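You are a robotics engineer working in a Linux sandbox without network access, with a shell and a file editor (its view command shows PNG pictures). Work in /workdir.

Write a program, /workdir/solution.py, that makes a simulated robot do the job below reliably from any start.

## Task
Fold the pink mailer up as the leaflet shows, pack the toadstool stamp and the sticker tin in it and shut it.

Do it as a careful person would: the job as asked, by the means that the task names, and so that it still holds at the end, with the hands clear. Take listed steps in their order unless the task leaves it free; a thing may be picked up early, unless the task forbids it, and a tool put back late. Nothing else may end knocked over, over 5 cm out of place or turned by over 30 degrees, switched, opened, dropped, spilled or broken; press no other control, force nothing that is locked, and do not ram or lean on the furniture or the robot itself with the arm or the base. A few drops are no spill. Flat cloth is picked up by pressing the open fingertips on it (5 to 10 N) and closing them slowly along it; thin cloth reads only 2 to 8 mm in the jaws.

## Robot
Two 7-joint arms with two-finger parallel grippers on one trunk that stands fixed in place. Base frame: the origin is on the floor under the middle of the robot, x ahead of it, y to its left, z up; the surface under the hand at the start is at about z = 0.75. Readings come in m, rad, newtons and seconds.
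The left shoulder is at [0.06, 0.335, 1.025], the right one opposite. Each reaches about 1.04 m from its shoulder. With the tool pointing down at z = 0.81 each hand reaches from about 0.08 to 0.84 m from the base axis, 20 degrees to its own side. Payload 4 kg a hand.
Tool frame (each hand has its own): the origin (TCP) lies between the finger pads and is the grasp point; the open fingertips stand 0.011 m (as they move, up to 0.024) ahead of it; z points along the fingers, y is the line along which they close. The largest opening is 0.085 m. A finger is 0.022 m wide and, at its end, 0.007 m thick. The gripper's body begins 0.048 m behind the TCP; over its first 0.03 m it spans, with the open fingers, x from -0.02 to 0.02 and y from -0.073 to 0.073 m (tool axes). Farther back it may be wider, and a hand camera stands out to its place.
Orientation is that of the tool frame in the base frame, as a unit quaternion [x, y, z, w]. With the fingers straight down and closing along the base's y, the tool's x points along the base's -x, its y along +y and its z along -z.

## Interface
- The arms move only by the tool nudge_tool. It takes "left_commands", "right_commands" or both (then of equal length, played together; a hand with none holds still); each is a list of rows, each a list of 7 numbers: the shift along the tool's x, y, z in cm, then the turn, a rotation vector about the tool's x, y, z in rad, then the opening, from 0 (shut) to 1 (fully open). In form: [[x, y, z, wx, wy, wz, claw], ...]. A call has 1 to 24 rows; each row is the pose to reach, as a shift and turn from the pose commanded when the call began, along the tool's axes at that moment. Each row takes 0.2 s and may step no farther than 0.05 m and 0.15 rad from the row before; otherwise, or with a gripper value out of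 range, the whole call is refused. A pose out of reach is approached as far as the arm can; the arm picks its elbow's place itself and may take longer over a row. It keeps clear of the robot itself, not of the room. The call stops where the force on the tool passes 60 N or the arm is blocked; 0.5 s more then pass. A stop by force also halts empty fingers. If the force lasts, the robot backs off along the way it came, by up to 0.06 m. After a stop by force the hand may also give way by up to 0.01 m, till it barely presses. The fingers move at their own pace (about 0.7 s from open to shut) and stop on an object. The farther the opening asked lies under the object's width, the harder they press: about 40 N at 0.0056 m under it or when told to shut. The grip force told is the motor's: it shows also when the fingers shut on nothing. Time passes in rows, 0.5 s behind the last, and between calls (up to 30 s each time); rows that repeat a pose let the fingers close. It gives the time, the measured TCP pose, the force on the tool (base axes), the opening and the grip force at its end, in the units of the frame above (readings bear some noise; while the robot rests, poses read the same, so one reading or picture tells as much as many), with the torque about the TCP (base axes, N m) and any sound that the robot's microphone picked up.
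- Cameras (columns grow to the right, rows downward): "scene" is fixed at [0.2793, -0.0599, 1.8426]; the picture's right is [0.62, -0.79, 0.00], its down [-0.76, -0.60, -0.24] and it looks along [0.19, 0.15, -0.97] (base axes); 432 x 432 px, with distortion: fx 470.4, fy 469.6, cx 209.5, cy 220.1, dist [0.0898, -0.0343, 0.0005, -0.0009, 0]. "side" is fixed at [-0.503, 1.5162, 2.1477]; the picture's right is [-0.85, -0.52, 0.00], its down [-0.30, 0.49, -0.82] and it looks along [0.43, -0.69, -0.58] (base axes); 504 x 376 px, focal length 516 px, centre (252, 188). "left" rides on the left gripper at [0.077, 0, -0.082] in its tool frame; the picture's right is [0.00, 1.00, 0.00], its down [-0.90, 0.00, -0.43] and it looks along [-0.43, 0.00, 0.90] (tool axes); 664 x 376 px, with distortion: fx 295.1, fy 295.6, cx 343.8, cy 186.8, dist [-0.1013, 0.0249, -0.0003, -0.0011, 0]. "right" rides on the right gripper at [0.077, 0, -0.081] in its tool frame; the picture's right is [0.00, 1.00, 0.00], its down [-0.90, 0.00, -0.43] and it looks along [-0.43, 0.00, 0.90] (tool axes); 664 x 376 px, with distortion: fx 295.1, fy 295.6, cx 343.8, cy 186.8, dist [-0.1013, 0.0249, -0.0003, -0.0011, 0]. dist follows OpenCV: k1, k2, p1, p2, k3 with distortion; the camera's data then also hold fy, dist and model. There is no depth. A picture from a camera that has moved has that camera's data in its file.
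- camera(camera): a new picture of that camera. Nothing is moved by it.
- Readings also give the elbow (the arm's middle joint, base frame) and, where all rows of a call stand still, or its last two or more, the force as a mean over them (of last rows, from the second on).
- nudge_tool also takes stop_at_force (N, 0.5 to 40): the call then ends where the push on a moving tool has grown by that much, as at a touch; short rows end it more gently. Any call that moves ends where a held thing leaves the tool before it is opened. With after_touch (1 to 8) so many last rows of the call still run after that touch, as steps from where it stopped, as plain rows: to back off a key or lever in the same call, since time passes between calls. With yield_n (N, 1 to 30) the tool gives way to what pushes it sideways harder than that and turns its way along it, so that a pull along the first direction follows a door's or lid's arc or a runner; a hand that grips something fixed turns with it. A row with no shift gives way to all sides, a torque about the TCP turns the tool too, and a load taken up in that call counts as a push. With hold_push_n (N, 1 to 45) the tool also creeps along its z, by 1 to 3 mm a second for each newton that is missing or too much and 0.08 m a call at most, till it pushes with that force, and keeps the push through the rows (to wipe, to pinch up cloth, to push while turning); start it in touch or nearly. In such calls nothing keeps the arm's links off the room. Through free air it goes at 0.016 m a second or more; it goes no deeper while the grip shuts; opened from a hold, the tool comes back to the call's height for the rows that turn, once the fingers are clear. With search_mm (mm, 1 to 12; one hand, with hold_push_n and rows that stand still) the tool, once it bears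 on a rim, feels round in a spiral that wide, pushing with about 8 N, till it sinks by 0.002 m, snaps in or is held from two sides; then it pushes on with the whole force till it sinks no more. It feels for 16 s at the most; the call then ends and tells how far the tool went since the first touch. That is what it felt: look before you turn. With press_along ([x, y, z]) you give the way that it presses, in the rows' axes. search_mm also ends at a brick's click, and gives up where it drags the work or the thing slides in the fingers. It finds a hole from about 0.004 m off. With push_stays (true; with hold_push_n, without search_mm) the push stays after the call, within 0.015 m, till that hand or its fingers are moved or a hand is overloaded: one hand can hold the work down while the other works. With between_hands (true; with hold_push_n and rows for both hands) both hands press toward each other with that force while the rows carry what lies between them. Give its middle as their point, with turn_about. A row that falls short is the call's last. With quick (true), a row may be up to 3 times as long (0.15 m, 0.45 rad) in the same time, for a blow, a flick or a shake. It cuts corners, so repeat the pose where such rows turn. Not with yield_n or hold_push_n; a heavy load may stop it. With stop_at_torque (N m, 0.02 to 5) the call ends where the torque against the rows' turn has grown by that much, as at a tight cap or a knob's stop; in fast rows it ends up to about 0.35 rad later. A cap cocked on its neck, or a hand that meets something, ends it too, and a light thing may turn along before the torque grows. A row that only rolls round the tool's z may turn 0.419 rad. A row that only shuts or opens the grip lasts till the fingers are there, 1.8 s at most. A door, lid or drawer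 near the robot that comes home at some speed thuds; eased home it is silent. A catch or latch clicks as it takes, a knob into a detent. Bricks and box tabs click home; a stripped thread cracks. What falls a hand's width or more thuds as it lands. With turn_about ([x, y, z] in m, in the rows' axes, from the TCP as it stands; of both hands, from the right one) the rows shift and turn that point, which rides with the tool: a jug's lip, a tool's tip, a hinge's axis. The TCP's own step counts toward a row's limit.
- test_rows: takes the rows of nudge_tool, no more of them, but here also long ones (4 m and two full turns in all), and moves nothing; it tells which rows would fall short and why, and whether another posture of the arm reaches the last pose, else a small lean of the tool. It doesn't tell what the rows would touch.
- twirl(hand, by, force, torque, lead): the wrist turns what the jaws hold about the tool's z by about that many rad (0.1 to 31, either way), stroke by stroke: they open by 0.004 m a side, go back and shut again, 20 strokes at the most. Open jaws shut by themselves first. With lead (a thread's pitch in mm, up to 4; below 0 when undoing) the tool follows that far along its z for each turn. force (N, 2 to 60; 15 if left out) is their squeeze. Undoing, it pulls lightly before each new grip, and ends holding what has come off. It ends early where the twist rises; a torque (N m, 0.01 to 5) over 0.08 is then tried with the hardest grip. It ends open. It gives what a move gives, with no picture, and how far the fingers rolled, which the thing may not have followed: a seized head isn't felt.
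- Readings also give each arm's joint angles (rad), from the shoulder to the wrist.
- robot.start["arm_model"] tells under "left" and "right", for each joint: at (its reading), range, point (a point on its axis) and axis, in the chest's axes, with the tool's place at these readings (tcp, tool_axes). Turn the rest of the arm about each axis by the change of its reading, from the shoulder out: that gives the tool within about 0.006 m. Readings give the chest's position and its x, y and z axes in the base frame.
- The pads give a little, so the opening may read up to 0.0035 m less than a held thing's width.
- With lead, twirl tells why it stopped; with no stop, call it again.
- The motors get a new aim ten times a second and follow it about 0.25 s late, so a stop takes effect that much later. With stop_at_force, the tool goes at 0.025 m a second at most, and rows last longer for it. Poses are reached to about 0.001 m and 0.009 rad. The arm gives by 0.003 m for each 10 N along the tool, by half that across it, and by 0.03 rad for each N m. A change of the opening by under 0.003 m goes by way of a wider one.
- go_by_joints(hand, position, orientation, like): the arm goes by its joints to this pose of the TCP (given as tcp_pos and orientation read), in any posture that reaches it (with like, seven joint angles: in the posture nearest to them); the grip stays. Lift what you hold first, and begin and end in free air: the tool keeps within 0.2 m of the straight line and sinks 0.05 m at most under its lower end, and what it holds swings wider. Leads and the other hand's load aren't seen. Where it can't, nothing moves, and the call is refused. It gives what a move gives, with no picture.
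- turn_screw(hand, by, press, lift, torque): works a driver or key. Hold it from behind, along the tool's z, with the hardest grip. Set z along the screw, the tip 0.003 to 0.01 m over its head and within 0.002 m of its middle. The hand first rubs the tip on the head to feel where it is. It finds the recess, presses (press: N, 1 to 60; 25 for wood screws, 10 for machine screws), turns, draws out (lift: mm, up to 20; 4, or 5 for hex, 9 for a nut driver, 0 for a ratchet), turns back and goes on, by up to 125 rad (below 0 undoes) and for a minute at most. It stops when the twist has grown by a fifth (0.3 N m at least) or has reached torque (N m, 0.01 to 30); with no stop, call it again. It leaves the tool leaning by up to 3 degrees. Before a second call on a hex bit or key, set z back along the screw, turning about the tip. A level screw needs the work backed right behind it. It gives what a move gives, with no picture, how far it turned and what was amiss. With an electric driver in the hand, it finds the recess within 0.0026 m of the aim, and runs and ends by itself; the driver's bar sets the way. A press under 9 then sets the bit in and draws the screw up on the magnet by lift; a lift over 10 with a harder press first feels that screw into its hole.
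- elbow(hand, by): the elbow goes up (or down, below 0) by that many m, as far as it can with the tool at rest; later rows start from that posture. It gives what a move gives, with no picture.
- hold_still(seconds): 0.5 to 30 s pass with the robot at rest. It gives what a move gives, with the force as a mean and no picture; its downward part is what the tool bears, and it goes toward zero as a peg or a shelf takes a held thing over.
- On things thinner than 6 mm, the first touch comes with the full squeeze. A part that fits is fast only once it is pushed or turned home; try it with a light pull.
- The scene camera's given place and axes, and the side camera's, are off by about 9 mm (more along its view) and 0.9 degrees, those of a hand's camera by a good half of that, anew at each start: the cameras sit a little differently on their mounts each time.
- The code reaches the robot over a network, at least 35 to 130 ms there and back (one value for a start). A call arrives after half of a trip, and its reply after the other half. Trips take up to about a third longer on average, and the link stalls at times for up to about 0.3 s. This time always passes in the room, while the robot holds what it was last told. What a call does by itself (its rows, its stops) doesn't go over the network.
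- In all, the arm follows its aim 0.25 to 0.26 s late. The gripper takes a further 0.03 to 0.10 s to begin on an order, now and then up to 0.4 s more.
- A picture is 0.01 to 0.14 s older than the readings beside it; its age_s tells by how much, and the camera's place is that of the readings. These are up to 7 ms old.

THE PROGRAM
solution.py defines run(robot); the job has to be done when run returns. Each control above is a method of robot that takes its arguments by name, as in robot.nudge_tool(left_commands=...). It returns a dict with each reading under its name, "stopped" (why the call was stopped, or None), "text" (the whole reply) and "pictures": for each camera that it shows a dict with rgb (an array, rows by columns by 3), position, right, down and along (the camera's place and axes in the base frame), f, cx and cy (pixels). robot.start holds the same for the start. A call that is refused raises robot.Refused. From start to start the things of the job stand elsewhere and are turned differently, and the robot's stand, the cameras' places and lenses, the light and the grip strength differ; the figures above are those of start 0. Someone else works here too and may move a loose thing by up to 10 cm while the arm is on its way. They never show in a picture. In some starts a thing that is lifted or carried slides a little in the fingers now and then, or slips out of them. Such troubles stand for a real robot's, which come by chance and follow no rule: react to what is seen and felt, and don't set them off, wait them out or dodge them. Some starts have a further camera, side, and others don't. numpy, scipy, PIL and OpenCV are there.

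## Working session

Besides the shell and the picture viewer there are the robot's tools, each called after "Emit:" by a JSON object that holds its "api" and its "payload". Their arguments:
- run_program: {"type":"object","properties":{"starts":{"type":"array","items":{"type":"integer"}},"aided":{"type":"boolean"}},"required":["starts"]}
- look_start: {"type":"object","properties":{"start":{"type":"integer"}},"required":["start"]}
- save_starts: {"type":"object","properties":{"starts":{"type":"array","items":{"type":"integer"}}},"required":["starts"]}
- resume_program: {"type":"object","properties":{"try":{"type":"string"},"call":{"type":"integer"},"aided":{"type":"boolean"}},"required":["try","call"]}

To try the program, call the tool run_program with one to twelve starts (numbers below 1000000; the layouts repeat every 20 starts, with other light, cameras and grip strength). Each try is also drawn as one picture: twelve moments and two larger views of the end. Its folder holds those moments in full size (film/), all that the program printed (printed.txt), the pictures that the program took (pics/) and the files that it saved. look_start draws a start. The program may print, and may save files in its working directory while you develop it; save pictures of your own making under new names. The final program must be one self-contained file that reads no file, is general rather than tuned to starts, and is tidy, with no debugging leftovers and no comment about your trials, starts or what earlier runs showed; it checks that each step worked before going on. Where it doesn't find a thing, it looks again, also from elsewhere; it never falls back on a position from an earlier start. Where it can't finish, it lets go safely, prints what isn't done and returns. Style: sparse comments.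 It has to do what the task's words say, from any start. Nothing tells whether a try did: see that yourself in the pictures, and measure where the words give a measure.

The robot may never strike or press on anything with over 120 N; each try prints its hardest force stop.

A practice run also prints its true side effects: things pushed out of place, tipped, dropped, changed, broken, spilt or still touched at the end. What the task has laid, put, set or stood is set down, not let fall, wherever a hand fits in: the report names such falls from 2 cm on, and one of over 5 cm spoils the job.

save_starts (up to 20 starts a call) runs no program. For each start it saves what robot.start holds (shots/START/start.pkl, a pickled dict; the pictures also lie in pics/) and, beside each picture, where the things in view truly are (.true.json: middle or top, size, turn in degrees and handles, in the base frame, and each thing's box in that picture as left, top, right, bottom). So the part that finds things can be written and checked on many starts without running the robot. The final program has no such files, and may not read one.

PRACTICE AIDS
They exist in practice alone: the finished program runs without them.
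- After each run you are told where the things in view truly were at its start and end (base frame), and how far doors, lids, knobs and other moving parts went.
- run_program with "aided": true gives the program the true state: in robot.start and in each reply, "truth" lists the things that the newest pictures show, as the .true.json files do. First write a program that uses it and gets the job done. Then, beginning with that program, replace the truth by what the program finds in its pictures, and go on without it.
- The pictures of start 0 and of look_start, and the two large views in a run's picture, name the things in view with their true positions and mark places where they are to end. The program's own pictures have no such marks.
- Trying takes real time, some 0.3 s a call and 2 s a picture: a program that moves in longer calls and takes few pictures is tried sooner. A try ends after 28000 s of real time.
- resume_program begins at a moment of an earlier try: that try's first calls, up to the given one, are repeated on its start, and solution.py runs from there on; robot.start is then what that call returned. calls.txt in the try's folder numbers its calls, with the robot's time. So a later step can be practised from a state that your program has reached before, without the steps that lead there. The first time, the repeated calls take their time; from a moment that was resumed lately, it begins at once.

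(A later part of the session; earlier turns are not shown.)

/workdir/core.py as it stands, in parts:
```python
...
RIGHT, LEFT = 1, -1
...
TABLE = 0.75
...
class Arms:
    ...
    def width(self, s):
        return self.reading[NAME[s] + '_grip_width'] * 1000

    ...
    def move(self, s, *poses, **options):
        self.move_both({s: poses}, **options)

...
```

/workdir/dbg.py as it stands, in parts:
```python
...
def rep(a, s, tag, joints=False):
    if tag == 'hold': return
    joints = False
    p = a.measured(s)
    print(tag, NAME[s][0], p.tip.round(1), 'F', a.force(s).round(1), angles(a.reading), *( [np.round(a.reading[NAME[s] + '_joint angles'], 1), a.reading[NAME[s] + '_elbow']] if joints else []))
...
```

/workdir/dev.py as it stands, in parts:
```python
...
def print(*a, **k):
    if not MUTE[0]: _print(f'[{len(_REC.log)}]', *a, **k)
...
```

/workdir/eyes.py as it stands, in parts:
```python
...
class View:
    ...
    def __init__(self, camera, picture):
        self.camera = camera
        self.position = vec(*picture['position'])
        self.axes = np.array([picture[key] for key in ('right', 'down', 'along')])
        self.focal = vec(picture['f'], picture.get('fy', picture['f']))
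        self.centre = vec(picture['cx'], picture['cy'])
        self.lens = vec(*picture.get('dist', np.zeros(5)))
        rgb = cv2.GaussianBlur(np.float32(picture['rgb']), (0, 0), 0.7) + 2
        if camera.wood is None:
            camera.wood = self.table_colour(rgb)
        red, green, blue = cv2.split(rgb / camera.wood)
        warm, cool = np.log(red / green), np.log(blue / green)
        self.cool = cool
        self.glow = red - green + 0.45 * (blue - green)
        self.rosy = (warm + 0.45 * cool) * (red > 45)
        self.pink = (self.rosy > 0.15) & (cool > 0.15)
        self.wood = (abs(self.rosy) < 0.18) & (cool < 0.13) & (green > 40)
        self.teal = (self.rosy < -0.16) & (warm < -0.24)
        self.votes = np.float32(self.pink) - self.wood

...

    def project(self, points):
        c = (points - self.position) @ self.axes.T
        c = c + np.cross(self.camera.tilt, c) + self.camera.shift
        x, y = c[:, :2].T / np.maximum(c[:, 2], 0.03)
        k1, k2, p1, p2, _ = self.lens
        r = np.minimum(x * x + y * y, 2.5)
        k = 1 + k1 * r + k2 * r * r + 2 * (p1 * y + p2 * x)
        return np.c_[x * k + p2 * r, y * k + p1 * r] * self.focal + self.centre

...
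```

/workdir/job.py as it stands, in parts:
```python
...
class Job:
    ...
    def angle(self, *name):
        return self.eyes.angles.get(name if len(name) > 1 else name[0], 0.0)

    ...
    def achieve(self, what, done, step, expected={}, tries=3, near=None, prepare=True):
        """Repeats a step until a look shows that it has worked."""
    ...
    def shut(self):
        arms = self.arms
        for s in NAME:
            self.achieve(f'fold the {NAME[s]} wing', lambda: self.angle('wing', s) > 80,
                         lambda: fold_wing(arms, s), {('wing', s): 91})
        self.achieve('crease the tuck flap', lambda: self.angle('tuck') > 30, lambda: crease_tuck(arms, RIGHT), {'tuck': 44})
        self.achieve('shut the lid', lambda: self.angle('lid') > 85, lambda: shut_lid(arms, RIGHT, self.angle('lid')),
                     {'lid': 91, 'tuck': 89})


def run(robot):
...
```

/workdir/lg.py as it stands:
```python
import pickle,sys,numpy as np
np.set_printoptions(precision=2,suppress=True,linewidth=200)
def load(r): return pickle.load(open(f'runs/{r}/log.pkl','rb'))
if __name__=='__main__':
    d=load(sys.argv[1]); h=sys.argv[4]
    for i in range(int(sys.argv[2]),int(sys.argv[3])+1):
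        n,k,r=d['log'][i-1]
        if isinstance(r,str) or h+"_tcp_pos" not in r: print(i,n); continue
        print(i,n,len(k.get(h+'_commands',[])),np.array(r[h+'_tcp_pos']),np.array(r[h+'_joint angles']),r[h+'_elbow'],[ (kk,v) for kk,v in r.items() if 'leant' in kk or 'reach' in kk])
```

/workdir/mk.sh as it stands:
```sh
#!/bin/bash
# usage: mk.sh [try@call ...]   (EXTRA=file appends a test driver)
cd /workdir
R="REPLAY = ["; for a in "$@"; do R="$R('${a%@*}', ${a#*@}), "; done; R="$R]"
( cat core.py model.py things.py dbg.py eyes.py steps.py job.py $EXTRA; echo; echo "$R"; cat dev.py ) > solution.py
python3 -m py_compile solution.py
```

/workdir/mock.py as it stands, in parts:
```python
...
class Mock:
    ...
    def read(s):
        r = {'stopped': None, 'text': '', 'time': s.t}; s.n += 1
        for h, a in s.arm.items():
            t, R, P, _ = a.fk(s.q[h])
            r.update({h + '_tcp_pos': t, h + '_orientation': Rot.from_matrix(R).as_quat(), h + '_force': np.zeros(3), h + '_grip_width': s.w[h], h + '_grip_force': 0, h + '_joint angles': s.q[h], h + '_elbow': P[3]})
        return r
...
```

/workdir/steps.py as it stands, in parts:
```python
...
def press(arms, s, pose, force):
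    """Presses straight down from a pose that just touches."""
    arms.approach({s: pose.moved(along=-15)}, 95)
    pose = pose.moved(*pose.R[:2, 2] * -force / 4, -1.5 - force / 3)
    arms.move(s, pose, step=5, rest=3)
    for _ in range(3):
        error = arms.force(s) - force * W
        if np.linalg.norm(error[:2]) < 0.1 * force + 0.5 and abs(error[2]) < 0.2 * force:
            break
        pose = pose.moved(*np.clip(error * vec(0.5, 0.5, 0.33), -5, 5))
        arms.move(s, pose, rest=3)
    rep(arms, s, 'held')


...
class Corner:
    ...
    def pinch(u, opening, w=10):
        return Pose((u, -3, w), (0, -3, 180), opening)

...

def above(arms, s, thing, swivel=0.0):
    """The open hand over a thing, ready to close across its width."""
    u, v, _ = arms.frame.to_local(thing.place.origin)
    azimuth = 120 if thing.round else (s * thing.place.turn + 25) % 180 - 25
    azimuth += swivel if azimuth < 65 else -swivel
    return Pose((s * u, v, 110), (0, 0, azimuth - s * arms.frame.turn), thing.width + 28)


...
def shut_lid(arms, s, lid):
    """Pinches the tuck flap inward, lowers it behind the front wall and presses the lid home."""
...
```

```bash
cd /workdir; cat runs/031_start29/printed.txt | cut -c1-200
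```

```text
replay ('028_start29', 229) 8.843684
[229] SEEN 520,70 1 wall-=79 wall+=74 ear+-=90 ear++=88 outer+=42 ear--=93 ear-+=87 outer-=43 1.000
[229] > click the right inner wall home
[234] ear 2.8 l [85.6 26.8 32.1] F [ 0.3  0.  -0.1] 520,71 2 t0 bw=75 fw=81 lbe=90 lfe=89 liw=1 low=41 lwt=1 rbe=91 rfe=88
[236] pressed l [84.8 21.4 25.3] F [ 0.1 -1.8  6.3] 524,68 3 t0 bw=88 fw=81 lbe=88 lfe=89 liw=1 low=41 lwt=1 rbe=91 rfe=88
[237] pressed l [84.9 21.3 25.1] F [ 0.2 -2.6 10.9] 524,68 3 t0 bw=88 fw=81 lbe=88 lfe=89 liw=1 low=41 lwt=1 rbe=91 rfe=88
[239] poke r [ 38.6 -59.4  42.4] F [ 0.1 -0.5 -0. ] 526,67 4 t0 bw=88 fw=90 lbe=87 lfe=89 liw=1 low=41 lwt=1 rbe=91 rfe=88 row=41
[242] 92 r [125.   -3.6 102.1] F [ 0.4 -0.1 -0.2] 526,68 4 t1 bw=89 lbe=87 lfe=89 liw=1 low=41 lwt=1 rfe=90 riw=5 row=90 rwt=6
[243] 96 r [82.4 -3.8 54.4] F [0.9 0.2 1.9] 525,68 4 t0 lbe=87 lfe=89 liw=1 low=41 lwt=1 rbe=91 rfe=90 riw=11 row=90 rwt=83
[244] 144 r [86.1 -3.8 20.2] F [-2.1  0.9  0.8] 525,68 4 t0 fw=86 lbe=87 lfe=89 liw=1 low=41 lwt=1 rbe=91 rfe=90 riw=38 row=90 rwt=99
[245] shut 34.5 r [79.4 -3.3 23.1] F [-0.9 -0.5  1.6] 527,67 5 t0 fw=86 lbe=86 lfe=89 liw=1 low=41 lwt=1 rbe=90 rfe=90 riw=49 row=90 rwt=98
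[246] shut 26.9 r [81.4 -2.5 14.9] F [ 1.4 -0.6  7.2] 527,67 5 t0 fw=86 lbe=86 lfe=89 liw=1 low=41 lwt=1 rbe=90 rfe=90 riw=60 row=90 rwt=99
[247] shut 23.1 r [83.2 -2.7 15.2] F [ 2.6 -2.3  8.5] 527,67 4 t0 fw=86 lbe=86 lfe=89 liw=1 low=41 lwt=1 rbe=90 rfe=89 riw=75 row=89 rwt=89
[248]   !! heard click, click
[248] shut 10.5 r [87.5 -1.9 11.1] F [ 4.6 -2.4  7.4] 527,69 4 t0 fw=86 lbe=87 lfe=89 liw=1 low=41 lwt=1 rbe=90 rfe=90 riw=99 row=90 rwt=81
[249] shut 9.4 r [86.  -4.5 10.2] F [ 3.2 -3.4  1.9] 526,70 3 t0 fw=86 lbe=88 lfe=89 liw=1 low=41 lwt=1 rbe=90 rfe=90 riw=98 row=90 rwt=82
[250] open r [82.1 -2.5 10.4] F [ 1.1 -0.4  0.5] 526,70 3 t0 fw=86 lbe=88 lfe=89 liw=1 low=41 lwt=1 rbe=90 rfe=89 riw=97 row=90 rwt=82
[251] up r [ 84.4  -2.8 119.5] F [ 0.4 -0.4 -0.4] 526,70 3 t0 bw=89 fw=86 lbe=88 lfe=89 liw=1 low=41 lwt=1 riw=97 rwt=82
[257] SEEN 525,71 3 wall-=87 wall+=89 ear+-=90 ear++=88 outer+=87 top+=86 inner+=100 ear--=93 ear-+=88 outer-=38 0.999
[257] > click the left inner wall home
[263] wall 9.7 r [84.8  0.7 31.7] F [ 0.9 -1.5  4.7] 526,71 3 t0 bw=89 fw=86 lbe=87 lfe=89 rbe=90 rfe=90 riw=98 row=90 rwt=82
[265] 92 l [125.3  -3.2 103.3] F [ 0.3  0.2 -0.1] 526,72 3 t0 fw=86 lfe=89 liw=4 low=90 lwt=5 rbe=90 rfe=90 riw=98 row=90 rwt=82
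[266] 96 l [82.  -3.8 54.4] F [0.6 0.2 1.9] 526,72 3 t0 lbe=90 lfe=90 liw=10 low=90 lwt=83 rbe=90 rfe=90 riw=98 row=90 rwt=82
[267] 144 l [87.2 -4.4 18.9] F [-1.3  0.1  1.3] 526,72 3 t0 lbe=90 lfe=90 liw=43 low=90 lwt=99 rbe=90 rfe=90 riw=98 row=90 rwt=82
[268] shut 34.4 l [79.4 -3.4 21.9] F [-1.1 -0.2  1.3] 526,73 3 t0 fw=86 lbe=90 lfe=90 liw=52 low=90 lwt=99 rbe=90 rfe=90 riw=98 row=90 rwt=82
[269] shut 26.3 l [80.2 -3.8 10.5] F [-3.4  0.1  1.9] 526,74 3 t0 fw=86 lbe=89 lfe=89 liw=63 low=89 lwt=97 rbe=90 rfe=90 riw=98 row=90 rwt=82
[270] shut 19.6 l [82.9 -3.3 12. ] F [-1.6 -1.1  3.2] 527,74 3 t0 fw=86 lbe=89 lfe=89 liw=88 low=89 lwt=80 rbe=90 rfe=90 riw=98 row=90 rwt=82
[271] shut 10.2 l [85.6 -3.2 12.2] F [ 0.5 -0.6  3.3] 527,72 3 t0 fw=86 lbe=90 lfe=90 liw=109 low=90 lwt=69 rbe=90 rfe=90 riw=98 row=90 rwt=82
[272] shut 9.2 l [85.8 -3.  12. ] F [ 1.4 -1.7  5.1] 527,72 3 t0 fw=86 lbe=90 lfe=90 liw=109 low=90 lwt=71 rbe=90 rfe=90 riw=98 row=90 rwt=82
[273] open l [82.9 -3.2 10.3] F [0.2 0.1 0.2] 527,72 3 t0 fw=86 lbe=90 lfe=90 liw=101 low=90 lwt=78 rbe=90 rfe=90 riw=98 row=90 rwt=82
[274] up l [ 81.9  -3.7 120.8] F [-0.2 -0.7  0.1] 526,72 3 t0 bw=89 fw=86 lwt=78 rbe=90 rfe=90 riw=98 row=90 rwt=82
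[280] SEEN 526,73 3 wall-=86 wall+=89 ear+-=90 ear++=87 outer+=87 top+=87 inner+=101 ear--=93 ear-+=85 outer-=88 top-=88 inner-=100 0.999
[280] > click the left inner wall home
[286] wall 9.6 r [86.   0.8 31.1] F [ 0.9 -1.7  4.7] 526,72 3 t0 bw=89 fw=86 liw=100 lwt=79 rbe=90 rfe=90 riw=97 row=90 rwt=83
[288] 92 l [124.9  -2.6 103.6] F [-0.3  0.1  0. ] 527,72 3 t0 fw=86 lfe=90 liw=100 low=90 lwt=79 rbe=90 rfe=90 riw=98 row=90 rwt=83
[289] 96 l [80.9 -3.  53.4] F [-0.1  0.1 -0.2] 527,72 3 t0 lbe=90 lfe=89 liw=100 low=90 lwt=80 rbe=90 rfe=90 riw=98 row=90 rwt=83
[290] 144 l [88.6 -3.7 20. ] F [ 0.1 -0.2 -0.2] 527,72 3 t0 lbe=90 lfe=89 liw=100 low=90 lwt=80 rbe=90 rfe=90 riw=98 row=90 rwt=83
[291] shut 34.1 l [79.2 -3.7 23.1] F [ 0.2 -0.2 -0.1] 527,72 3 t0 lbe=90 lfe=89 liw=100 low=90 lwt=80 rbe=90 rfe=90 riw=98 row=90 rwt=83
[292] shut 25.5 l [82.5 -1.2 10.7] F [ 0.   0.1 -0.1] 527,72 3 t0 fw=86 lbe=90 lfe=89 liw=100 low=90 lwt=80 rbe=90 rfe=90 riw=97 row=90 rwt=83
[293] shut 16.0 l [84.6 -1.5 10.8] F [-0.2  0.  -0.1] 527,72 2 t0 lbe=90 lfe=89 liw=99 low=90 lwt=80 rbe=90 rfe=90 riw=97 row=90 rwt=83
[294]   !! heard click, click
[294] shut 9.6 l [84.8 -1.6 10.6] F [ 0.3 -0.1  0.1] 527,72 3 t0 lbe=90 lfe=90 liw=100 low=90 lwt=80 rbe=90 rfe=90 riw=97 row=90 rwt=83
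[295] shut 9.1 l [85.  -1.1 10.6] F [-1.1 -0.8  0.1] 527,73 2 t0 lbe=90 lfe=90 liw=100 low=90 lwt=81 rbe=90 rfe=90 riw=97 row=90 rwt=83
[296] open l [83.9 -1.7 11.1] F [ 0.1  0.1 -0.1] 527,73 2 t0 fw=86 lbe=90 lfe=89 liw=99 low=90 lwt=81 rbe=90 rfe=90 riw=97 row=90 rwt=83
[297] up l [ 83.   -1.3 118.5] F [ 0.2 -0.1  1.2] 527,73 2 t0 bw=89 fw=86 liw=99 lwt=81 rbe=90 rfe=90 riw=97 row=90 rwt=83
[303] SEEN 527,73 2 wall-=86 wall+=89 ear+-=89 ear++=87 outer+=87 top+=86 inner+=99 ear--=93 ear-+=85 outer-=88 top-=88 inner-=100 0.999
[303] > pack the stamp
[308] picked 40.2 l [ 354.1 -140.9    4.4] F [-0.1  0.2  0.2] 527,73 2 t0 lfe=89 liw=99 low=90 lwt=81 rbe=90 rfe=89 riw=96 row=90 rwt=83
[312] set l [14. -1.  8.] F [ 0.2 -0.5  1.5] 527,73 2 t0 bw=89 fw=86 lbe=90 lfe=89 liw=99 low=90 lwt=81 rfe=89 riw=96 row=90 rwt=83
[328] Stopped: the mailer cannot be made out. Not done: pack the stamp and the tin, shut the lid.
```

```bash
cd /workdir; cat ev2.py; cat showlooks.py; cat ev3.py; cat tools.py
```

```text
from ev import *
def expect(w):
    s=RIGHT if 'right' in w else LEFT; e=BACK if 'back' in w else FRONT
    if 'outer wall' in w: return {('outer',s):42}
    if w.startswith('lift'): return {('wall',e):44}
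    if w.startswith('stand'): return {('wall',e):84,('ear',RIGHT,e):-15,('ear',LEFT,e):-15}
    if 'ears' in w: return {('ear',s,x):89 for x in (BACK,FRONT)}
    if 'inner wall' in w: return {('outer',s):90,('top',s):82,('inner',s):98,('wall',BACK):89,('wall',FRONT):86}
    if 'wing' in w: return {('wing',s):91}
    if 'tuck' in w: return {'tuck':44}
    if 'lid' in w: return {'lid':91,'tuck':89}
    return {}
def runit(run,stop=None,verbose=True):
    L=load(run)['log']; print(run); P,E,ls=start(L)
    marks=[(int(a),b) for a,b in re.findall(r'\[(\d+)\] > (.*)',open(f'runs/{run}/printed.txt').read())]
    for k,i in enumerate(ls[1:],1):
        w=[b for a,b in marks if ls[k-1]+3<=a<=i]; w=w[-1] if w else ''
        f,A,TT=tstate(L,i); near=Frame(*f.origin[:2]+.004,f.turn+2) if 'slide' in w else E.frame
        f,A2,TT=tstate(L,i,2); A={**A2,**A}
        W_=[j for j in range(ls[k-1]+3,i) if L[j][0]=='camera' and L[j][1]['camera']=='scene']
        for j in W_: P.i=j; print('   watch',np.round(E.agreement(E.take('scene')),3).tolist(),end='')
        P.i=i; E.look(); t=time.time(); ok=E.follow(near,expect(w)); a=E.angles
        print(f'{k} {w[:22]:22s}',ok,f'{E.agreement(E.views)[0]:.3f}',((E.frame.origin-f.origin)[:2]*1000).round(1),round((E.frame.turn-f.turn+180)%360-180,1),f'{time.time()-t:.1f}s',
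              ' '.join(f'{short(n)}={a[n]:.0f}/{A[n]:.0f}' for n in a if n in A and abs(a[n]-A[n])>2.5),'|',' '.join(f'{short(n)}={a[n]:.0f}' for n in a if n not in A and n[0]=='wall' and a[n]>5))
        if k==stop: draw(E); break
    return E
if __name__=='__main__':
    for r in sys.argv[1:]: r,*s=r.split('@'); runit(r,int(s[0]) if s else None)
import sys,cv2,numpy as np
from lg import load
def looks(d):
    L=d['log']; out=[]
    for i in range(len(L)-2):
        if all(L[i+j][0]=='camera' and L[i+j][1]['camera']==c for j,c in enumerate(('scene','left','right'))): out.append(i)
    return out
if __name__=='__main__':
    d=load(sys.argv[1]); ls=looks(d); print([i+3 for i in ls])
    rows=[]
    for k in map(int,sys.argv[2:]):
        i=ls[k]; P=[d['log'][i+j][2]['pictures'][c]['rgb'] for j,c in enumerate(('scene','left','right'))]
        rows.append(np.hstack([cv2.resize(P[0],(376,376),interpolation=cv2.INTER_AREA),P[1],P[2]]))
    cv2.imwrite('v/a.png',np.vstack(rows)[...,::-1])
from ev import *
import json,glob
def rep1(v,T,tag):
    out=''
    for th in (STAMP,TIN):
        C=list(v.tins() if th.round else v.stamps()); t=T.get(th.name)
        for q,p in C:
            if not(0.2 < p.origin[0] < 0.73 and abs(p.origin[1]) < 0.62): continue
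            e=(p.origin[:2]-t['centre'][:2])*1000 if t else None
            if e is None or np.linalg.norm(e)>30: out+=f' [FALSE {th.name[:4]} {q:.2f} {p.origin[:2]}]'
            else: out+=f' {th.name[:4]} {q:.2f} {e.round(0)}'+('' if th.round else f' {(p.turn-t["yaw"]+90)%180-90:.0f}deg')
    return f' {tag}:'+out if out else ''
if sys.argv[1]=='shots':
  for i in range(20):
    d=pickle.load(open(f'shots/{i}/start.pkl','rb')); T={}
    for f in glob.glob(f'shots/{i}/pics/*.true.json'): T.update({t['name']:t for t in json.load(open(f))['things']})
    print(i,*[rep1(View(Camera(),d['pictures'][c]),T,c[0]) for c in ('scene','left','right')])
else:
  for run in sys.argv[1:]:
    L=load(run)['log']; P,E,ls=start(L); T={}
    for i,(n,k,r) in enumerate(L):
        if isinstance(r,str): continue
        T.update({t['name']:t for t in r.get('truth',[])})
        if n=='camera':
            o=rep1(View(E.cameras[k['camera']],r['pictures'][k['camera']]),T,k['camera'][0])
            close=L[i-1][0]!='camera' and k['camera']!='scene' and L[i+1][0]!='camera'
            if 'FALSE' in o or close: print(i+1,o)
import cv2, numpy as np, pickle, json, glob
def up(p,out,s=3,box=None):
    im=cv2.imread(p)
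    if box: im=im[box[1]:box[3],box[0]:box[2]]
    cv2.imwrite(out,cv2.resize(im,None,fx=s,fy=s,interpolation=cv2.INTER_CUBIC))
def mont(ps,out,cols=4,s=1.0,lab=None):
    ims=[cv2.imread(p) if isinstance(p,str) else p for p in ps]
    ims=[cv2.resize(i,None,fx=s,fy=s,interpolation=cv2.INTER_AREA if s<1 else cv2.INTER_CUBIC) for i in ims]
    h=max(i.shape[0] for i in ims);w=max(i.shape[1] for i in ims)
    rows=(len(ims)+cols-1)//cols
    M=np.zeros((rows*h,cols*w,3),np.uint8)
    for k,i in enumerate(ims):
        i=i.copy()
        cv2.putText(i,str(lab[k] if lab else k),(3,16),0,0.55,(0,255,255),2)
        M[k//cols*h:k//cols*h+i.shape[0],k%cols*w:k%cols*w+i.shape[1]]=i
    cv2.imwrite(out,M)
```

```bash
cd /workdir; cat ev.py; python3 showlooks.py 031_start29 -2 -1
```

```text
import sys,time,pickle,re
from lg import load
src=''.join(open(f).read() for f in ('core.py','model.py','things.py','dbg.py','eyes.py'))
exec(compile(src,'src','exec'))
class Play:
    def __init__(s,L): s.L=L; s.i=0
    def camera(s,camera):
        n,k,r=s.L[s.i]; assert n=='camera' and k['camera']==camera,(s.i,n,k); s.i+=1; return r
def looks(L):
    return [i for i in range(len(L)-2) if all(L[i+j][0]=='camera' and L[i+j][1]['camera']==c for j,c in enumerate(('scene','left','right')))]
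def tstate(L,i,back=0):
    T={}
    for j in list(range(max(0,i-back),i+3)):
        if not isinstance(L[j][2],str): T.update({t['name']:t for t in L[j][2].get('truth',[])})
    r={'truth':list(T.values())}; f=true_frame(r); TT=truth(r)
    return f,{v:TT[k]['now'] for k,v in TRUE_NAMES.items() if k in TT},TT
def draw(E,out='v/a.png'):
    T=[]
    for v in E.views:
        im=np.clip(v.glow*2+50,0,255).astype('u1'); im=cv2.cvtColor(cv2.resize(im,None,fx=2,fy=2,interpolation=cv2.INTER_CUBIC),cv2.COLOR_GRAY2BGR)
        for n,(R,t) in posed(E.state).items(): cv2.polylines(im,[np.int32((v.project(PANELS[n][3]@R.T+t)*2+.5)*8)],True,(0,0,255),1,cv2.LINE_AA,3)
        T.append(im)
    a=np.vstack([T[1][:560,:1328],T[2][:560,:1328]]); b=np.zeros((1120,600,3),'u1'); h=min(864,T[0].shape[0]); b[:h]=T[0][:h,130:730]
    cv2.imwrite(out,np.hstack([a,b]))
def short(k): return k if isinstance(k,str) else k[0]+''.join('+' if x>0 else '-' for x in k[1:])
def start(L):
    P=Play(L); E=Eyes(P); E.cameras={k:E.cameras[k] for k in ('scene','left','right')}; ls=looks(L)
    P.i=ls[0]; t=time.time(); E.look(); ok=E.find_blank(); f,_,_=tstate(L,ls[0])
    print(' find',ok,((E.frame.origin-f.origin)[:2]*1000).round(1),round(E.frame.turn-f.turn,1),np.round(E.agreement(E.views),3),round(time.time()-t,1))
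    views=E.views+[View(E.cameras[k['camera']],r['pictures'][k['camera']]) for n,k,r in L[ls[0]+3:ls[1]] if n=='camera']
    t=time.time(); E.calibrate(views)
    print(' calib',((E.frame.origin-f.origin)[:2]*1000).round(1),round(E.frame.turn-f.turn,1),np.round(E.agreement(views),4),round(time.time()-t,1),*[np.r_[c.shift*1000,np.degrees(c.tilt)].round(1) for c in E.cameras.values()])
    return P,E,ls
if __name__=='__main__':
  for run in sys.argv[1:]:
    L=load(run)['log']; print(run); P,E,ls=start(L)
[]Traceback (most recent call last):
  File "/workdir/showlooks.py", line 12, in <module>
    i=ls[k]; P=[d['log'][i+j][2]['pictures'][c]['rgb'] for j,c in enumerate(('scene','left','right'))]
      ~~^^^
IndexError: list index out of range
```

View /workdir/v/a.png

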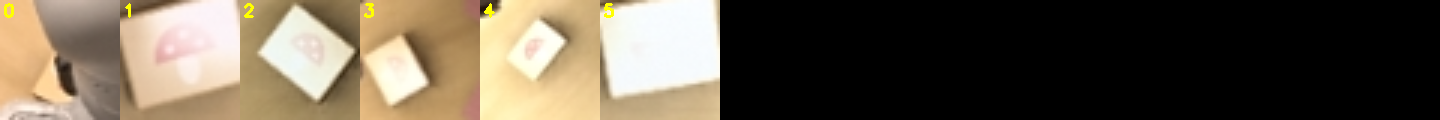

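```bash
cd /workdir; sed -i "s/('scene','left','right')/('scene','right','left')/g" showlooks.py ev.py; python3 showlooks.py 031_start29 -4 -3 -2
```

```text
[5, 16, 30, 43, 66, 85, 98, 119, 137, 163, 185, 209, 229, 257, 280, 303, 319, 323, 327]
```

View /workdir/v/a.png

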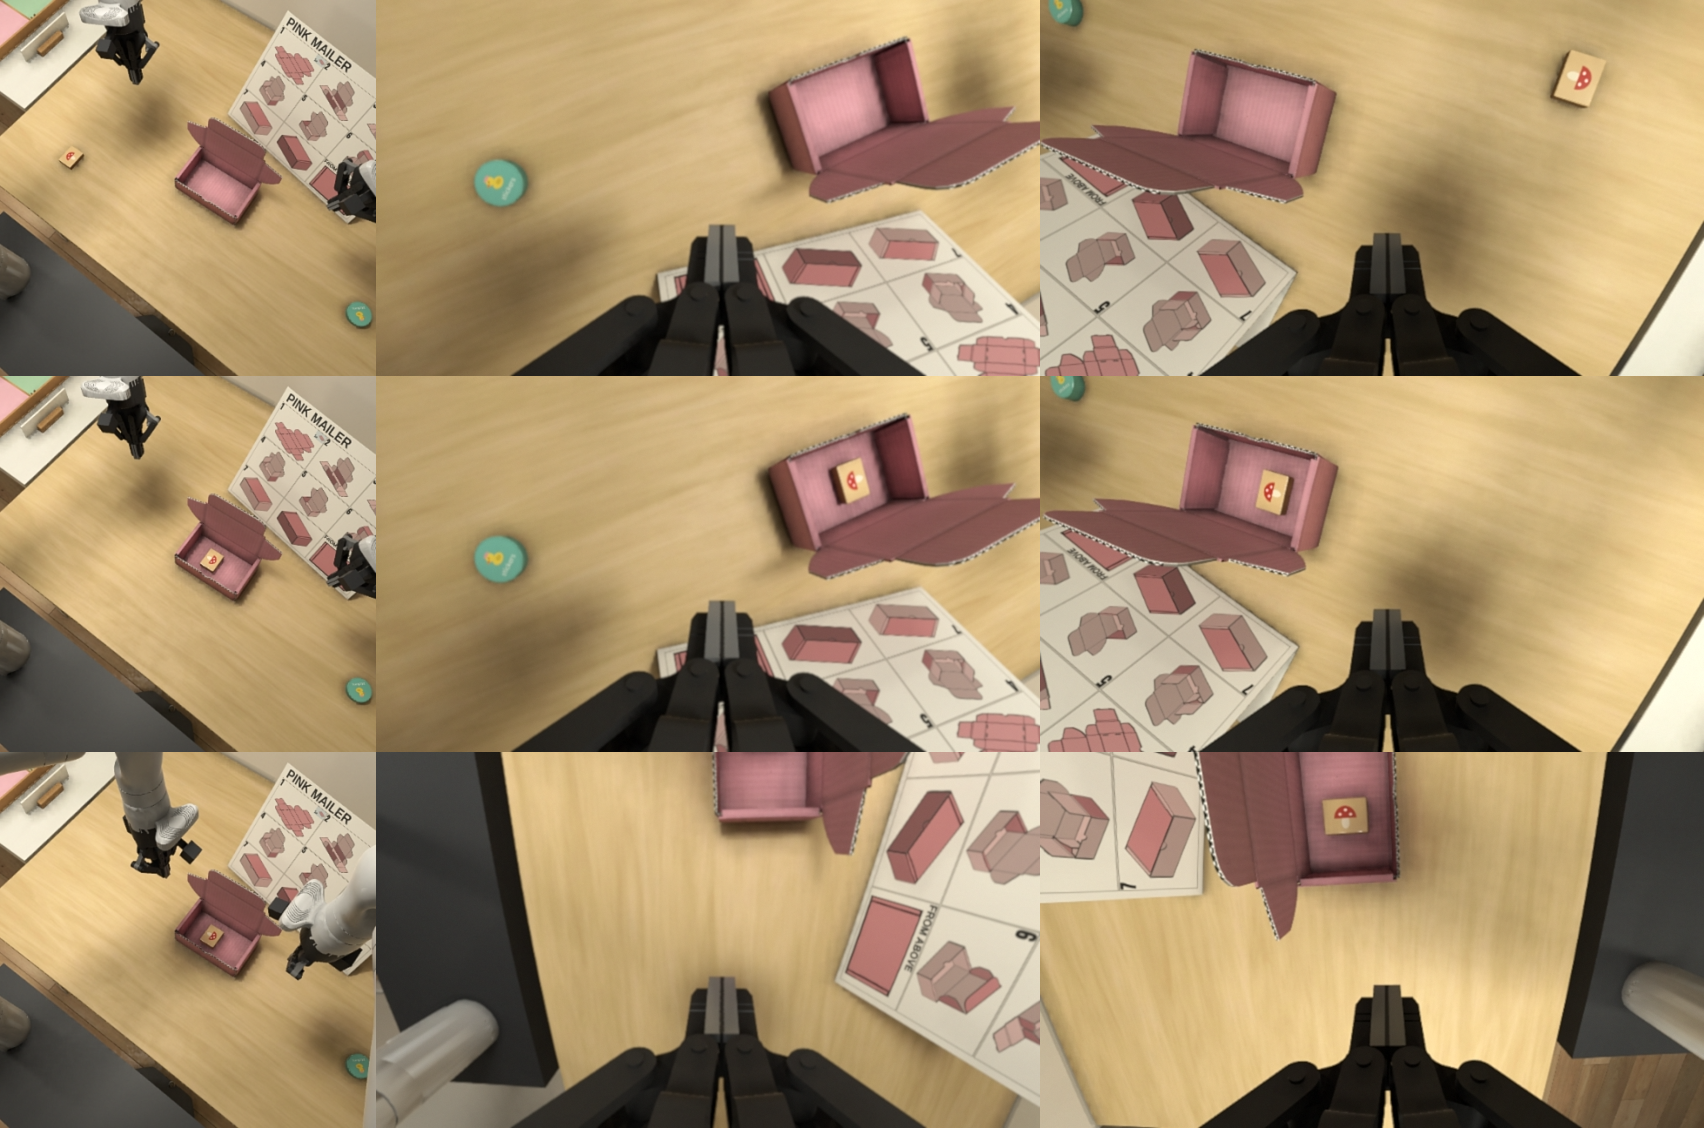

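```bash
cd /workdir; python3 ev2.py 031_start29 2>&1 | tail -6 | cut -c1-220
python3 - <<'E'
s=open('eyes.py').read()
s=s.replace('''        self.wood = (abs(self.rosy) < 0.18) & (cool < 0.13) & (green > 40)
''','''        self.wood = self.without_things((abs(self.rosy) < 0.18) & (cool < 0.13) & (green > 40))
''')
s=s.replace('''    def project(self, points):''','''    def without_things(self, mask):
        """The mask less its patches that are no larger than the wooden stamp."""
        _, labels, boxes, _ = cv2.connectedComponentsWithStats(np.uint8(mask), connectivity=4)
        return mask & (boxes[labels, cv2.CC_STAT_AREA] > (0.07 * self.focal[0] / (self.position[2] - TABLE)) ** 2)

    def project(self, points):''')
open('eyes.py','w').write(s)
E
python3 ev2.py 031_start29 2>&1 | cut -c1-220
```

```text
   watch [1.0, 12952.0]   watch [1.0, 12019.0]13 click the right inner  True 0.995 [-1.   0.8] -0.1 4.0s tuck=4/1 ear+-=16/89 inner+=100/97 ear--=22/89 wing-=3/0 top-=7/1 inner-=-6/1 | wall-=87 wall+=88
   watch [0.98, 7018.0]   watch [0.986, 6632.0]14 click the left inner w True 0.992 [0.4 0.6] -0.1 4.2s tuck=4/1 ear+-=16/89 inner+=100/97 ear--=22/90 ear-+=86/90 wing-=3/0 top-=87/78 | wall-=85 wall+=88
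   watch [0.969, 5165.0]   watch [0.978, 4820.0]15 click the left inner w True 0.993 [0.2 0.4] -0.2 3.7s ear+-=16/89 inner+=102/96 ear--=23/89 ear-+=85/90 top-=88/81 | wall-=85 wall+=88
16 pack the stamp         False 0.957 [0.2 0.4] -0.1 11.9s ear+-=16/89 inner+=102/96 ear--=23/89 ear-+=85/90 top-=88/81 | 
17                        False 0.958 [0.2 0.4] -0.1 13.4s ear+-=16/89 inner+=102/96 ear--=23/89 ear-+=85/90 top-=88/81 | wall+=88
18                        False 0.926 [0.2 0.4] -0.2 11.8s ear+-=16/89 inner+=102/96 ear--=23/89 ear-+=85/90 top-=88/81 | wall+=88
031_start29
 find True [1.3 4.2] -0.3 [     0.98 107003.  ] 1.1
 calib [-0.3  1.2] -0.1 [     1. 276816.] 2.8 [ 2.3  6.3  5.  -0.6 -0.  -0.2] [0.8 5.9 7.1 1.1 0.2 0.5] [ 0.5  3.9  2.2 -0.2  0.2 -0.3]
1                        True 1.000 [-0.6  1. ] -0.0 1.3s  | 
2                        True 1.000 [-0.5  1.2] -0.0 1.6s  | 
   watch [1.0, 19888.0]   watch [1.0, 19557.0]3                        True 1.000 [-0.5  0.4] -0.0 1.6s  | 
   watch [1.0, 19336.0]   watch [1.0, 18448.0]4                        True 1.000 [-0.5  0.7] -0.1 12.4s  | 
   watch [1.0, 22962.0]   watch [1.0, 22486.0]5                        True 0.999 [-1.   0.5] -0.1 14.6s tuck=-2/1 ear-+=12/-16 wing-=-5/0 | 
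   watch [1.0, 16819.0]   watch [1.0, 16564.0]6                        True 0.997 [-1.   0.2] -0.1 6.3s ear-+=12/-16 wing-=-4/0 top-=3/-0 | wall+=83
   watch [1.0, 15850.0]   watch [1.0, 14299.0]7                        True 1.000 [-0.8  0.7] -0.1 15.4s top-=6/-0 inner-=-5/-0 | wall-=43 wall+=83
   watch [1.0, 15268.0]   watch [1.0, 14914.0]8                        True 1.000 [0.1 0.8] -0.1 14.5s top+=5/1 inner+=-5/-0 top-=8/1 inner-=-5/-0 | 
   watch [1.0, 13650.0]   watch [1.0, 13280.0]9                        True 1.000 [-1.   0.2] -0.1 13.3s tuck=4/1 ear+-=35/90 top+=4/1 inner+=-5/-0 top-=12/-1 inner-=-10/1 | wall-=80 wall+=74
   watch [1.0, 14417.0]   watch [1.0, 13668.0]10                        True 0.998 [-0.5  0.4] -0.1 11.3s tuck=3/1 ear+-=46/90 top+=3/-1 inner+=-7/0 ear--=17/91 top-=10/-1 inner-=-11/1 | wall-=79 wall+=73
   watch [1.0, 13464.0]   watch [1.0, 12333.0]11                        True 0.999 [-1.3  1. ] -0.1 13.4s tuck=4/1 ear+-=49/90 top+=5/1 inner+=-1/1 ear--=24/91 ear-+=88/85 wing-=3/0 top-=12/-1 inner-=-13/1 | wall+=73
   watch [1.0, 11002.0]   watch [1.0, 10397.0]12                        True 1.000 [-1.4  0.5] -0.0 13.7s tuck=5/1 ear+-=54/90 wing+=3/0 top+=4/1 inner+=-2/1 ear-+=89/86 wing-=4/0 top-=12/1 inner-=-10/1 | wall-=79 wall+=
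   watch [1.0, 12950.0]   watch [1.0, 12019.0]13 click the right inner  True 0.994 [-1.1  0.8] -0.2 4.1s tuck=5/1 ear+-=54/89 wing+=3/0 top+=92/82 ear--=22/89 wing-=3/0 top-=11/1 inner-=-10/1 | wall-=87 wall+=88
   watch [0.995, 7071.0]   watch [0.996, 6656.0]14 click the left inner w True 0.992 [0.3 0.8] -0.2 3.3s tuck=5/1 ear+-=54/89 top+=90/82 ear--=22/90 ear-+=86/90 wing-=3/0 top-=86/78 | wall-=86 wall+=88
   watch [0.983, 5171.0]   watch [0.985, 4827.0]15 click the left inner w True 0.986 [0.1 0.5] -0.3 3.8s tuck=4/1 ear+-=54/89 top+=89/83 ear--=22/89 ear-+=85/90 wing-=3/0 top-=91/81 inner-=104/99 | wall-=85 wall+=88
16 pack the stamp         True 0.992 [0.5 0.5] -0.2 1.4s tuck=4/1 ear+-=54/89 top+=89/83 ear--=23/89 ear-+=84/90 wing-=3/0 top-=86/81 | 
17                        True 0.990 [ 0.9 -0.1] -0.1 1.3s ear+-=54/89 outer+=87/90 top+=90/83 ear--=23/89 ear-+=81/90 wing-=3/0 top-=87/81 | wall+=88
18                        True 0.999 [1.4 0.7] 0.0 11.2s ear+-=68/89 outer+=87/90 top+=92/83 inner+=93/96 ear--=78/89 ear-+=84/90 top-=89/81 inner-=96/99 | wall+=87
```

```bash
cd /workdir; python3 - <<'E'
s=open('steps.py').read()
old=s[s.index("    for _ in range(3):\n        for u, opening in ((82, 26)"):s.index("def above(")]
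new='''    arms.move(s, pinch(82, 26), step=3, rest=3); rep(arms, s, f'shut {arms.width(s):.1f}')
    for _ in range(4):
        for u, opening in ((84, 17), (85, 10), (85, 0)):
            arms.move(s, pinch(u, opening), step=3, rest=3); rep(arms, s, f'shut {arms.width(s):.1f}')
        arms.move(s, pinch(83, 22), step=3, rest=3); rep(arms, s, 'open')
        if 'click' in arms.sounds:
            break
    arms.move(s, pinch(83, 22, 120)); rep(arms, s, 'up')
    return 'click' in arms.sounds


'''
s=s.replace(old,new)
open('steps.py','w').write(s)
s=open('job.py').read()
s=s.replace("""        self.achieve('shut the lid', lambda: self.angle('lid') > 85, lambda: shut_lid(arms, RIGHT, self.angle('lid')),
                     {'lid': 91, 'tuck': 89})""","""        self.achieve('shut the lid', lambda: self.angle('lid') > 85, lambda: shut_lid(arms, RIGHT, self.angle('lid')),
                     {'lid': 91, 'tuck': 89, ('wing', RIGHT): 91, ('wing', LEFT): 91})""")
open('job.py','w').write(s)
s=open('ev2.py').read()
s=s.replace("    L=load(run)['log']; print(run)","    run,*par=run.split('+'); L=load(run)['log']; print(run)")
s=s.replace("    for k,i in enumerate(ls[1:],1):","    for p in par: marks=[(int(a),b) for a,b in re.findall(r'\\[(\\d+)\\] > (.*)',open(f'runs/{p}/printed.txt').read()) if int(a)<marks[0][0]]+marks\n    for k,i in enumerate(ls[1:],1):")
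open('ev2.py','w').write(s)
E
./mk.sh 028_start24@243 028_start26@226 028_start29@229;  python3 ev2.py 031_start29+028_start29 2>&1 | tail -6 | cut -c1-220
```

```text
   watch [1.0, 12958.0]   watch [1.0, 12011.0]13 click the right inner  True 0.999 [-1.1  0.8] -0.1 1.7s top+=93/82 ear--=93/89 | wall-=87 wall+=89
   watch [1.0, 7048.0]   watch [1.0, 6634.0]14 click the left inner w True 0.999 [-0.2  0.8] -0.2 1.7s top+=89/82 ear--=93/90 ear-+=86/90 top-=87/78 | wall-=86 wall+=89
   watch [0.999, 5150.0]   watch [0.999, 4815.0]15 click the left inner w True 0.999 [-0.4  0.6] -0.3 1.8s top+=90/83 ear--=93/89 ear-+=85/90 top-=86/81 | wall-=86 wall+=89
16 pack the stamp         True 0.999 [-0.2  0.7] -0.3 0.7s top+=89/83 ear--=93/89 ear-+=84/90 top-=87/81 | 
17                        True 0.997 [0.7 0.2] -0.2 0.7s outer+=86/90 top+=89/83 ear--=93/89 ear-+=81/90 top-=88/81 | wall+=89
18                        True 0.999 [1.2 0.7] -0.0 0.7s outer+=87/90 top+=90/83 ear--=93/89 ear-+=79/90 top-=87/81 | wall+=88
```

Emit:
{"api": "resume_program", "payload": {"try": "028_start24", "call": 243, "aided": true}}

```text
start 24: the program ran to its end; ended at 820 s after 178 calls; force stops 0; side effects: none; picture: runs/032_start24/film.png
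truly, at the start (base frame, m): pink mailer middle [0.438, 0.109, 0.751], turned -86.0 degrees; toadstool stamp middle [0.602, 0.379, 0.759], turned 171.0 degrees; pink mailer inside top [0.442, 0.11, 0.753], turned -86.0 degrees; sticker tin middle [0.493, -0.228, 0.758], turned 48.0 degrees; pink mailer right inner wall middle [0.449, -0.073, 0.751], turned to 0.0 degrees (shut 90.0, open 0.0); pink mailer right back ear middle [0.526, 0.006, 0.751], turned to 0.0 degrees (shut 90.0, open 0.0); pink mailer right wall top middle [0.448, -0.041, 0.751], turned to 0.0 degrees (shut 90.0, open 0.0); pink mailer right outer wall middle [0.445, -0.008, 0.751], turned to -0.0 degrees (shut 90.0, open 0.0); pink mailer right lid wing middle [0.609, 0.021, 0.751], turned to 0.0 degrees (shut 90.0, open 0.0); pink mailer left inner wall middle [0.427, 0.292, 0.751], turned to 0.0 degrees (shut 90.0, open 0.0); pink mailer left wall top middle [0.429, 0.26, 0.751], turned to 0.0 degrees (shut 90.0, open 0.0); pink mailer left back ear middle [0.513, 0.223, 0.751], turned to 0.0 degrees (shut 90.0, open 0.0); pink mailer left outer wall middle [0.431, 0.227, 0.751], turned to -0.0 degrees (shut 90.0, open 0.0); pink mailer right front ear middle [0.363, -0.004, 0.751], turned to -0.0 degrees (shut 90.0, open 0.0); pink mailer back wall middle [0.521, 0.115, 0.751], turned to -0.0 degrees (shut 90.0, open 0.0); pink mailer left lid wing middle [0.597, 0.218, 0.751], turned to 0.0 degrees (shut 90.0, open 0.0)
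truly, at the end (base frame, m): pink mailer middle [0.53, 0.073, 0.751], turned -86.0 degrees; toadstool stamp middle [0.528, 0.123, 0.762], turned 5.0 degrees; pink mailer inside top [0.534, 0.073, 0.753], turned -86.0 degrees; pink mailer left wall top middle [0.524, 0.158, 0.811], turned to 81.8 degrees (shut 90.0, open 0.0); pink mailer right wall top middle [0.536, -0.012, 0.811], turned to 81.9 degrees (shut 90.0, open 0.0); pink mailer left outer wall middle [0.524, 0.161, 0.781], turned to 89.6 degrees (shut 90.0, open 0.0); pink mailer right outer wall middle [0.537, -0.016, 0.781], turned to 89.6 degrees (shut 90.0, open 0.0); pink mailer left lid wing middle [0.525, 0.149, 0.787], turned to 90.7 degrees (shut 90.0, open 0.0); pink mailer left back ear middle [0.553, 0.16, 0.779], turned to 89.5 degrees (shut 90.0, open 0.0); pink mailer right lid wing middle [0.536, -0.004, 0.787], turned to 89.5 degrees (shut 90.0, open 0.0); pink mailer left inner wall middle [0.524, 0.154, 0.782], turned to 97.4 degrees (shut 90.0, open 0.0); pink mailer right inner wall middle [0.536, -0.009, 0.782], turned to 97.3 degrees (shut 90.0, open 0.0); pink mailer right front ear middle [0.504, -0.015, 0.781], turned to 89.4 degrees (shut 90.0, open 0.0); pink mailer right back ear middle [0.566, -0.01, 0.779], turned to 89.5 degrees (shut 90.0, open 0.0); pink mailer left front ear middle [0.492, 0.155, 0.781], turned to 89.4 degrees (shut 90.0, open 0.0); pink mailer lid middle [0.53, 0.073, 0.809], turned to 90.6 degrees (shut 90.0, open 0.0)
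truly, parts that move: pink mailer right inner wall turns from 90 (shut) to 0 (open) degrees: 0 at the start, 0 to 108.5 on the way, 97.3 at the end; pink mailer right back ear turns from 90 (shut) to 0 (open) degrees: 0 at the start, 0 to 90 on the way, 89.5 at the end; pink mailer right wall top turns from 90 (shut) to 0 (open) degrees: 0 at the start, 0 to 99 on the way, 81.9 at the end; pink mailer right outer wall turns from 90 (shut) to 0 (open) degrees: -0 at the start, -0 to 90.4 on the way, 89.6 at the end; pink mailer right lid wing turns from 90 (shut) to 0 (open) degrees: 0 at the start, 0 to 172 on the way, 89.5 at the end; pink mailer left inner wall turns from 90 (shut) to 0 (open) degrees: 0 at the start, 0 to 108.9 on the way, 97.4 at the end; pink mailer left wall top turns from 90 (shut) to 0 (open) degrees: 0 at the start, 0 to 98.9 on the way, 81.8 at the end; pink mailer left back ear turns from 90 (shut) to 0 (open) degrees: 0 at the start, 0 to 90 on the way, 89.5 at the end
=90 lwt=81 l=-6 rbe=90 riw=98 rlw=172 rwt=81
[359] off r [130.1  21.3 194.9] F [-0.1 -0.2 -1. ] 529,73 4 t0 bw=90 fw=86 lbe=90 lfe=90 liw=99 low=90 lwt=81 l=-1 rlw=91 rwt=81
[365] SEEN 528,73 4 wall-=87 wall+=88 ear+-=90 ear++=87 wing+=90 outer+=89 top+=87 inner+=100 ear--=83 ear-+=81 outer-=88 top-=87 inner-=100 1.000
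[365] > fold the left wing
[371] wall 9.7 r [ 84.7 -19.   31.5] F [ 0.3 -0.7  3.5] 529,73 4 t0 bw=90 fw=86 lfe=89 liw=98 lwt=81 l=-1 rbe=90 rfe=90 riw=99 rlw=91 row=90 rwt=82
[374] swung l [ 40.9  45.2 100.4] F [ 1.3 -1.9 -0.1] 531,72 3 t0 fw=86 lbe=90 llw=172 lwt=81 l=-7 rbe=90 rfe=90 riw=99 rlw=91 row=90 rwt=82
[375] off l [129.   20.9 193. ] F [-0.1 -0.6 -0.3] 530,73 4 t0 bw=90 fw=86 llw=91 lwt=81 l=-2 rbe=90 rfe=90 riw=99 rlw=91 row=90 rwt=82
[381] SEEN 529,73 4 wall-=87 wall+=88 ear+-=90 ear++=87 wing+=89 outer+=89 top+=87 inner+=100 ear--=82 ear-+=81 wing-=90 outer-=88 top-=87 inner-=100 1.000
[381] > crease the tuck flap
[387] wall 9.7 l [ 85.3 -19.8  30.7] F [ 0.5 -0.4  3.1] 530,73 4 t0 bw=90 fw=86 lbe=90 lfe=90 liw=99 llw=91 low=90 lwt=82 l=-1 rfe=90 riw=98 rwt=82
[389] tuck 2.9 r [ 12.3  61.8 184.8] F [ 0.1 -0.7 -0.1] 531,73 4 t0 bw=90 fw=86 lbe=90 lfe=90 liw=99 llw=91 low=90 lwt=82 l=-3 rlw=90 rwt=82 tf=1
[390] 84 r [ 12.2  48.3 166.6] F [ 0.7 -2.3  0.6] 532,73 5 t0 bw=88 fw=86 lbe=90 lfe=90 liw=99 llw=91 low=90 lwt=82 l=-5 rlw=90 rwt=82 tf=88
[399] SEEN 529,73 4 wall-=87 wall+=87 tuck=49 ear+-=90 ear++=87 wing+=90 outer+=88 top+=88 inner+=100 ear--=82 ear-+=82 wing-=91 outer-=88 top-=87 inner-=99 0.999
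[399] > shut the lid
[407] held l [ 94.  -14.8  59.4] F [ 0.8 -0.8 15.6] 530,73 4 t0 bw=88 fw=86 lbe=90 lfe=90 liw=98 llw=91 low=90 lwt=82 rlw=90 rwt=82 tf=44
[410] in r [  6.7 -34.2  81.3] F [-2.3 -1.2  2.4] 530,73 4 t0 fw=86 lbe=90 lfe=90 liw=98 llw=91 low=90 lwt=82 l=69 rfe=89 rlw=90 rwt=82 tf=105
[411] let r [  6.9 -52.3  72. ] F [1.7 1.9 2.6] 530,73 4 t0 fw=86 lbe=90 lfe=90 liw=98 llw=91 low=90 lwt=82 l=68 rfe=89 rlw=90 rwt=82 tf=101
[412] 88 r [  5.5 -59.5  63. ] F [-0.   0.5  2.1] 530,73 4 t0 fw=86 lbe=90 lfe=90 liw=98 llw=91 low=90 lwt=82 l=85 rfe=89 rlw=90 rwt=82 tf=93
[414] home r [  4.8 -37.1  62.6] F [-0.1  0.2  0.6] 530,73 4 t0 fw=86 lbe=90 lfe=90 liw=98 llw=91 low=90 lwt=82 l=91 rfe=89 rlw=90 rwt=82 tf=89
[421] SEEN 530,74 4 wall-=86 wall+=89 lid=118 tuck=90 ear+-=90 ear++=87 wing+=90 outer+=87 top+=88 inner+=100 ear--=83 ear-+=83 wing-=90 outer-=89 top-=87 inner-=99 1.000
[421] The mailer is folded, packed and shut.
```

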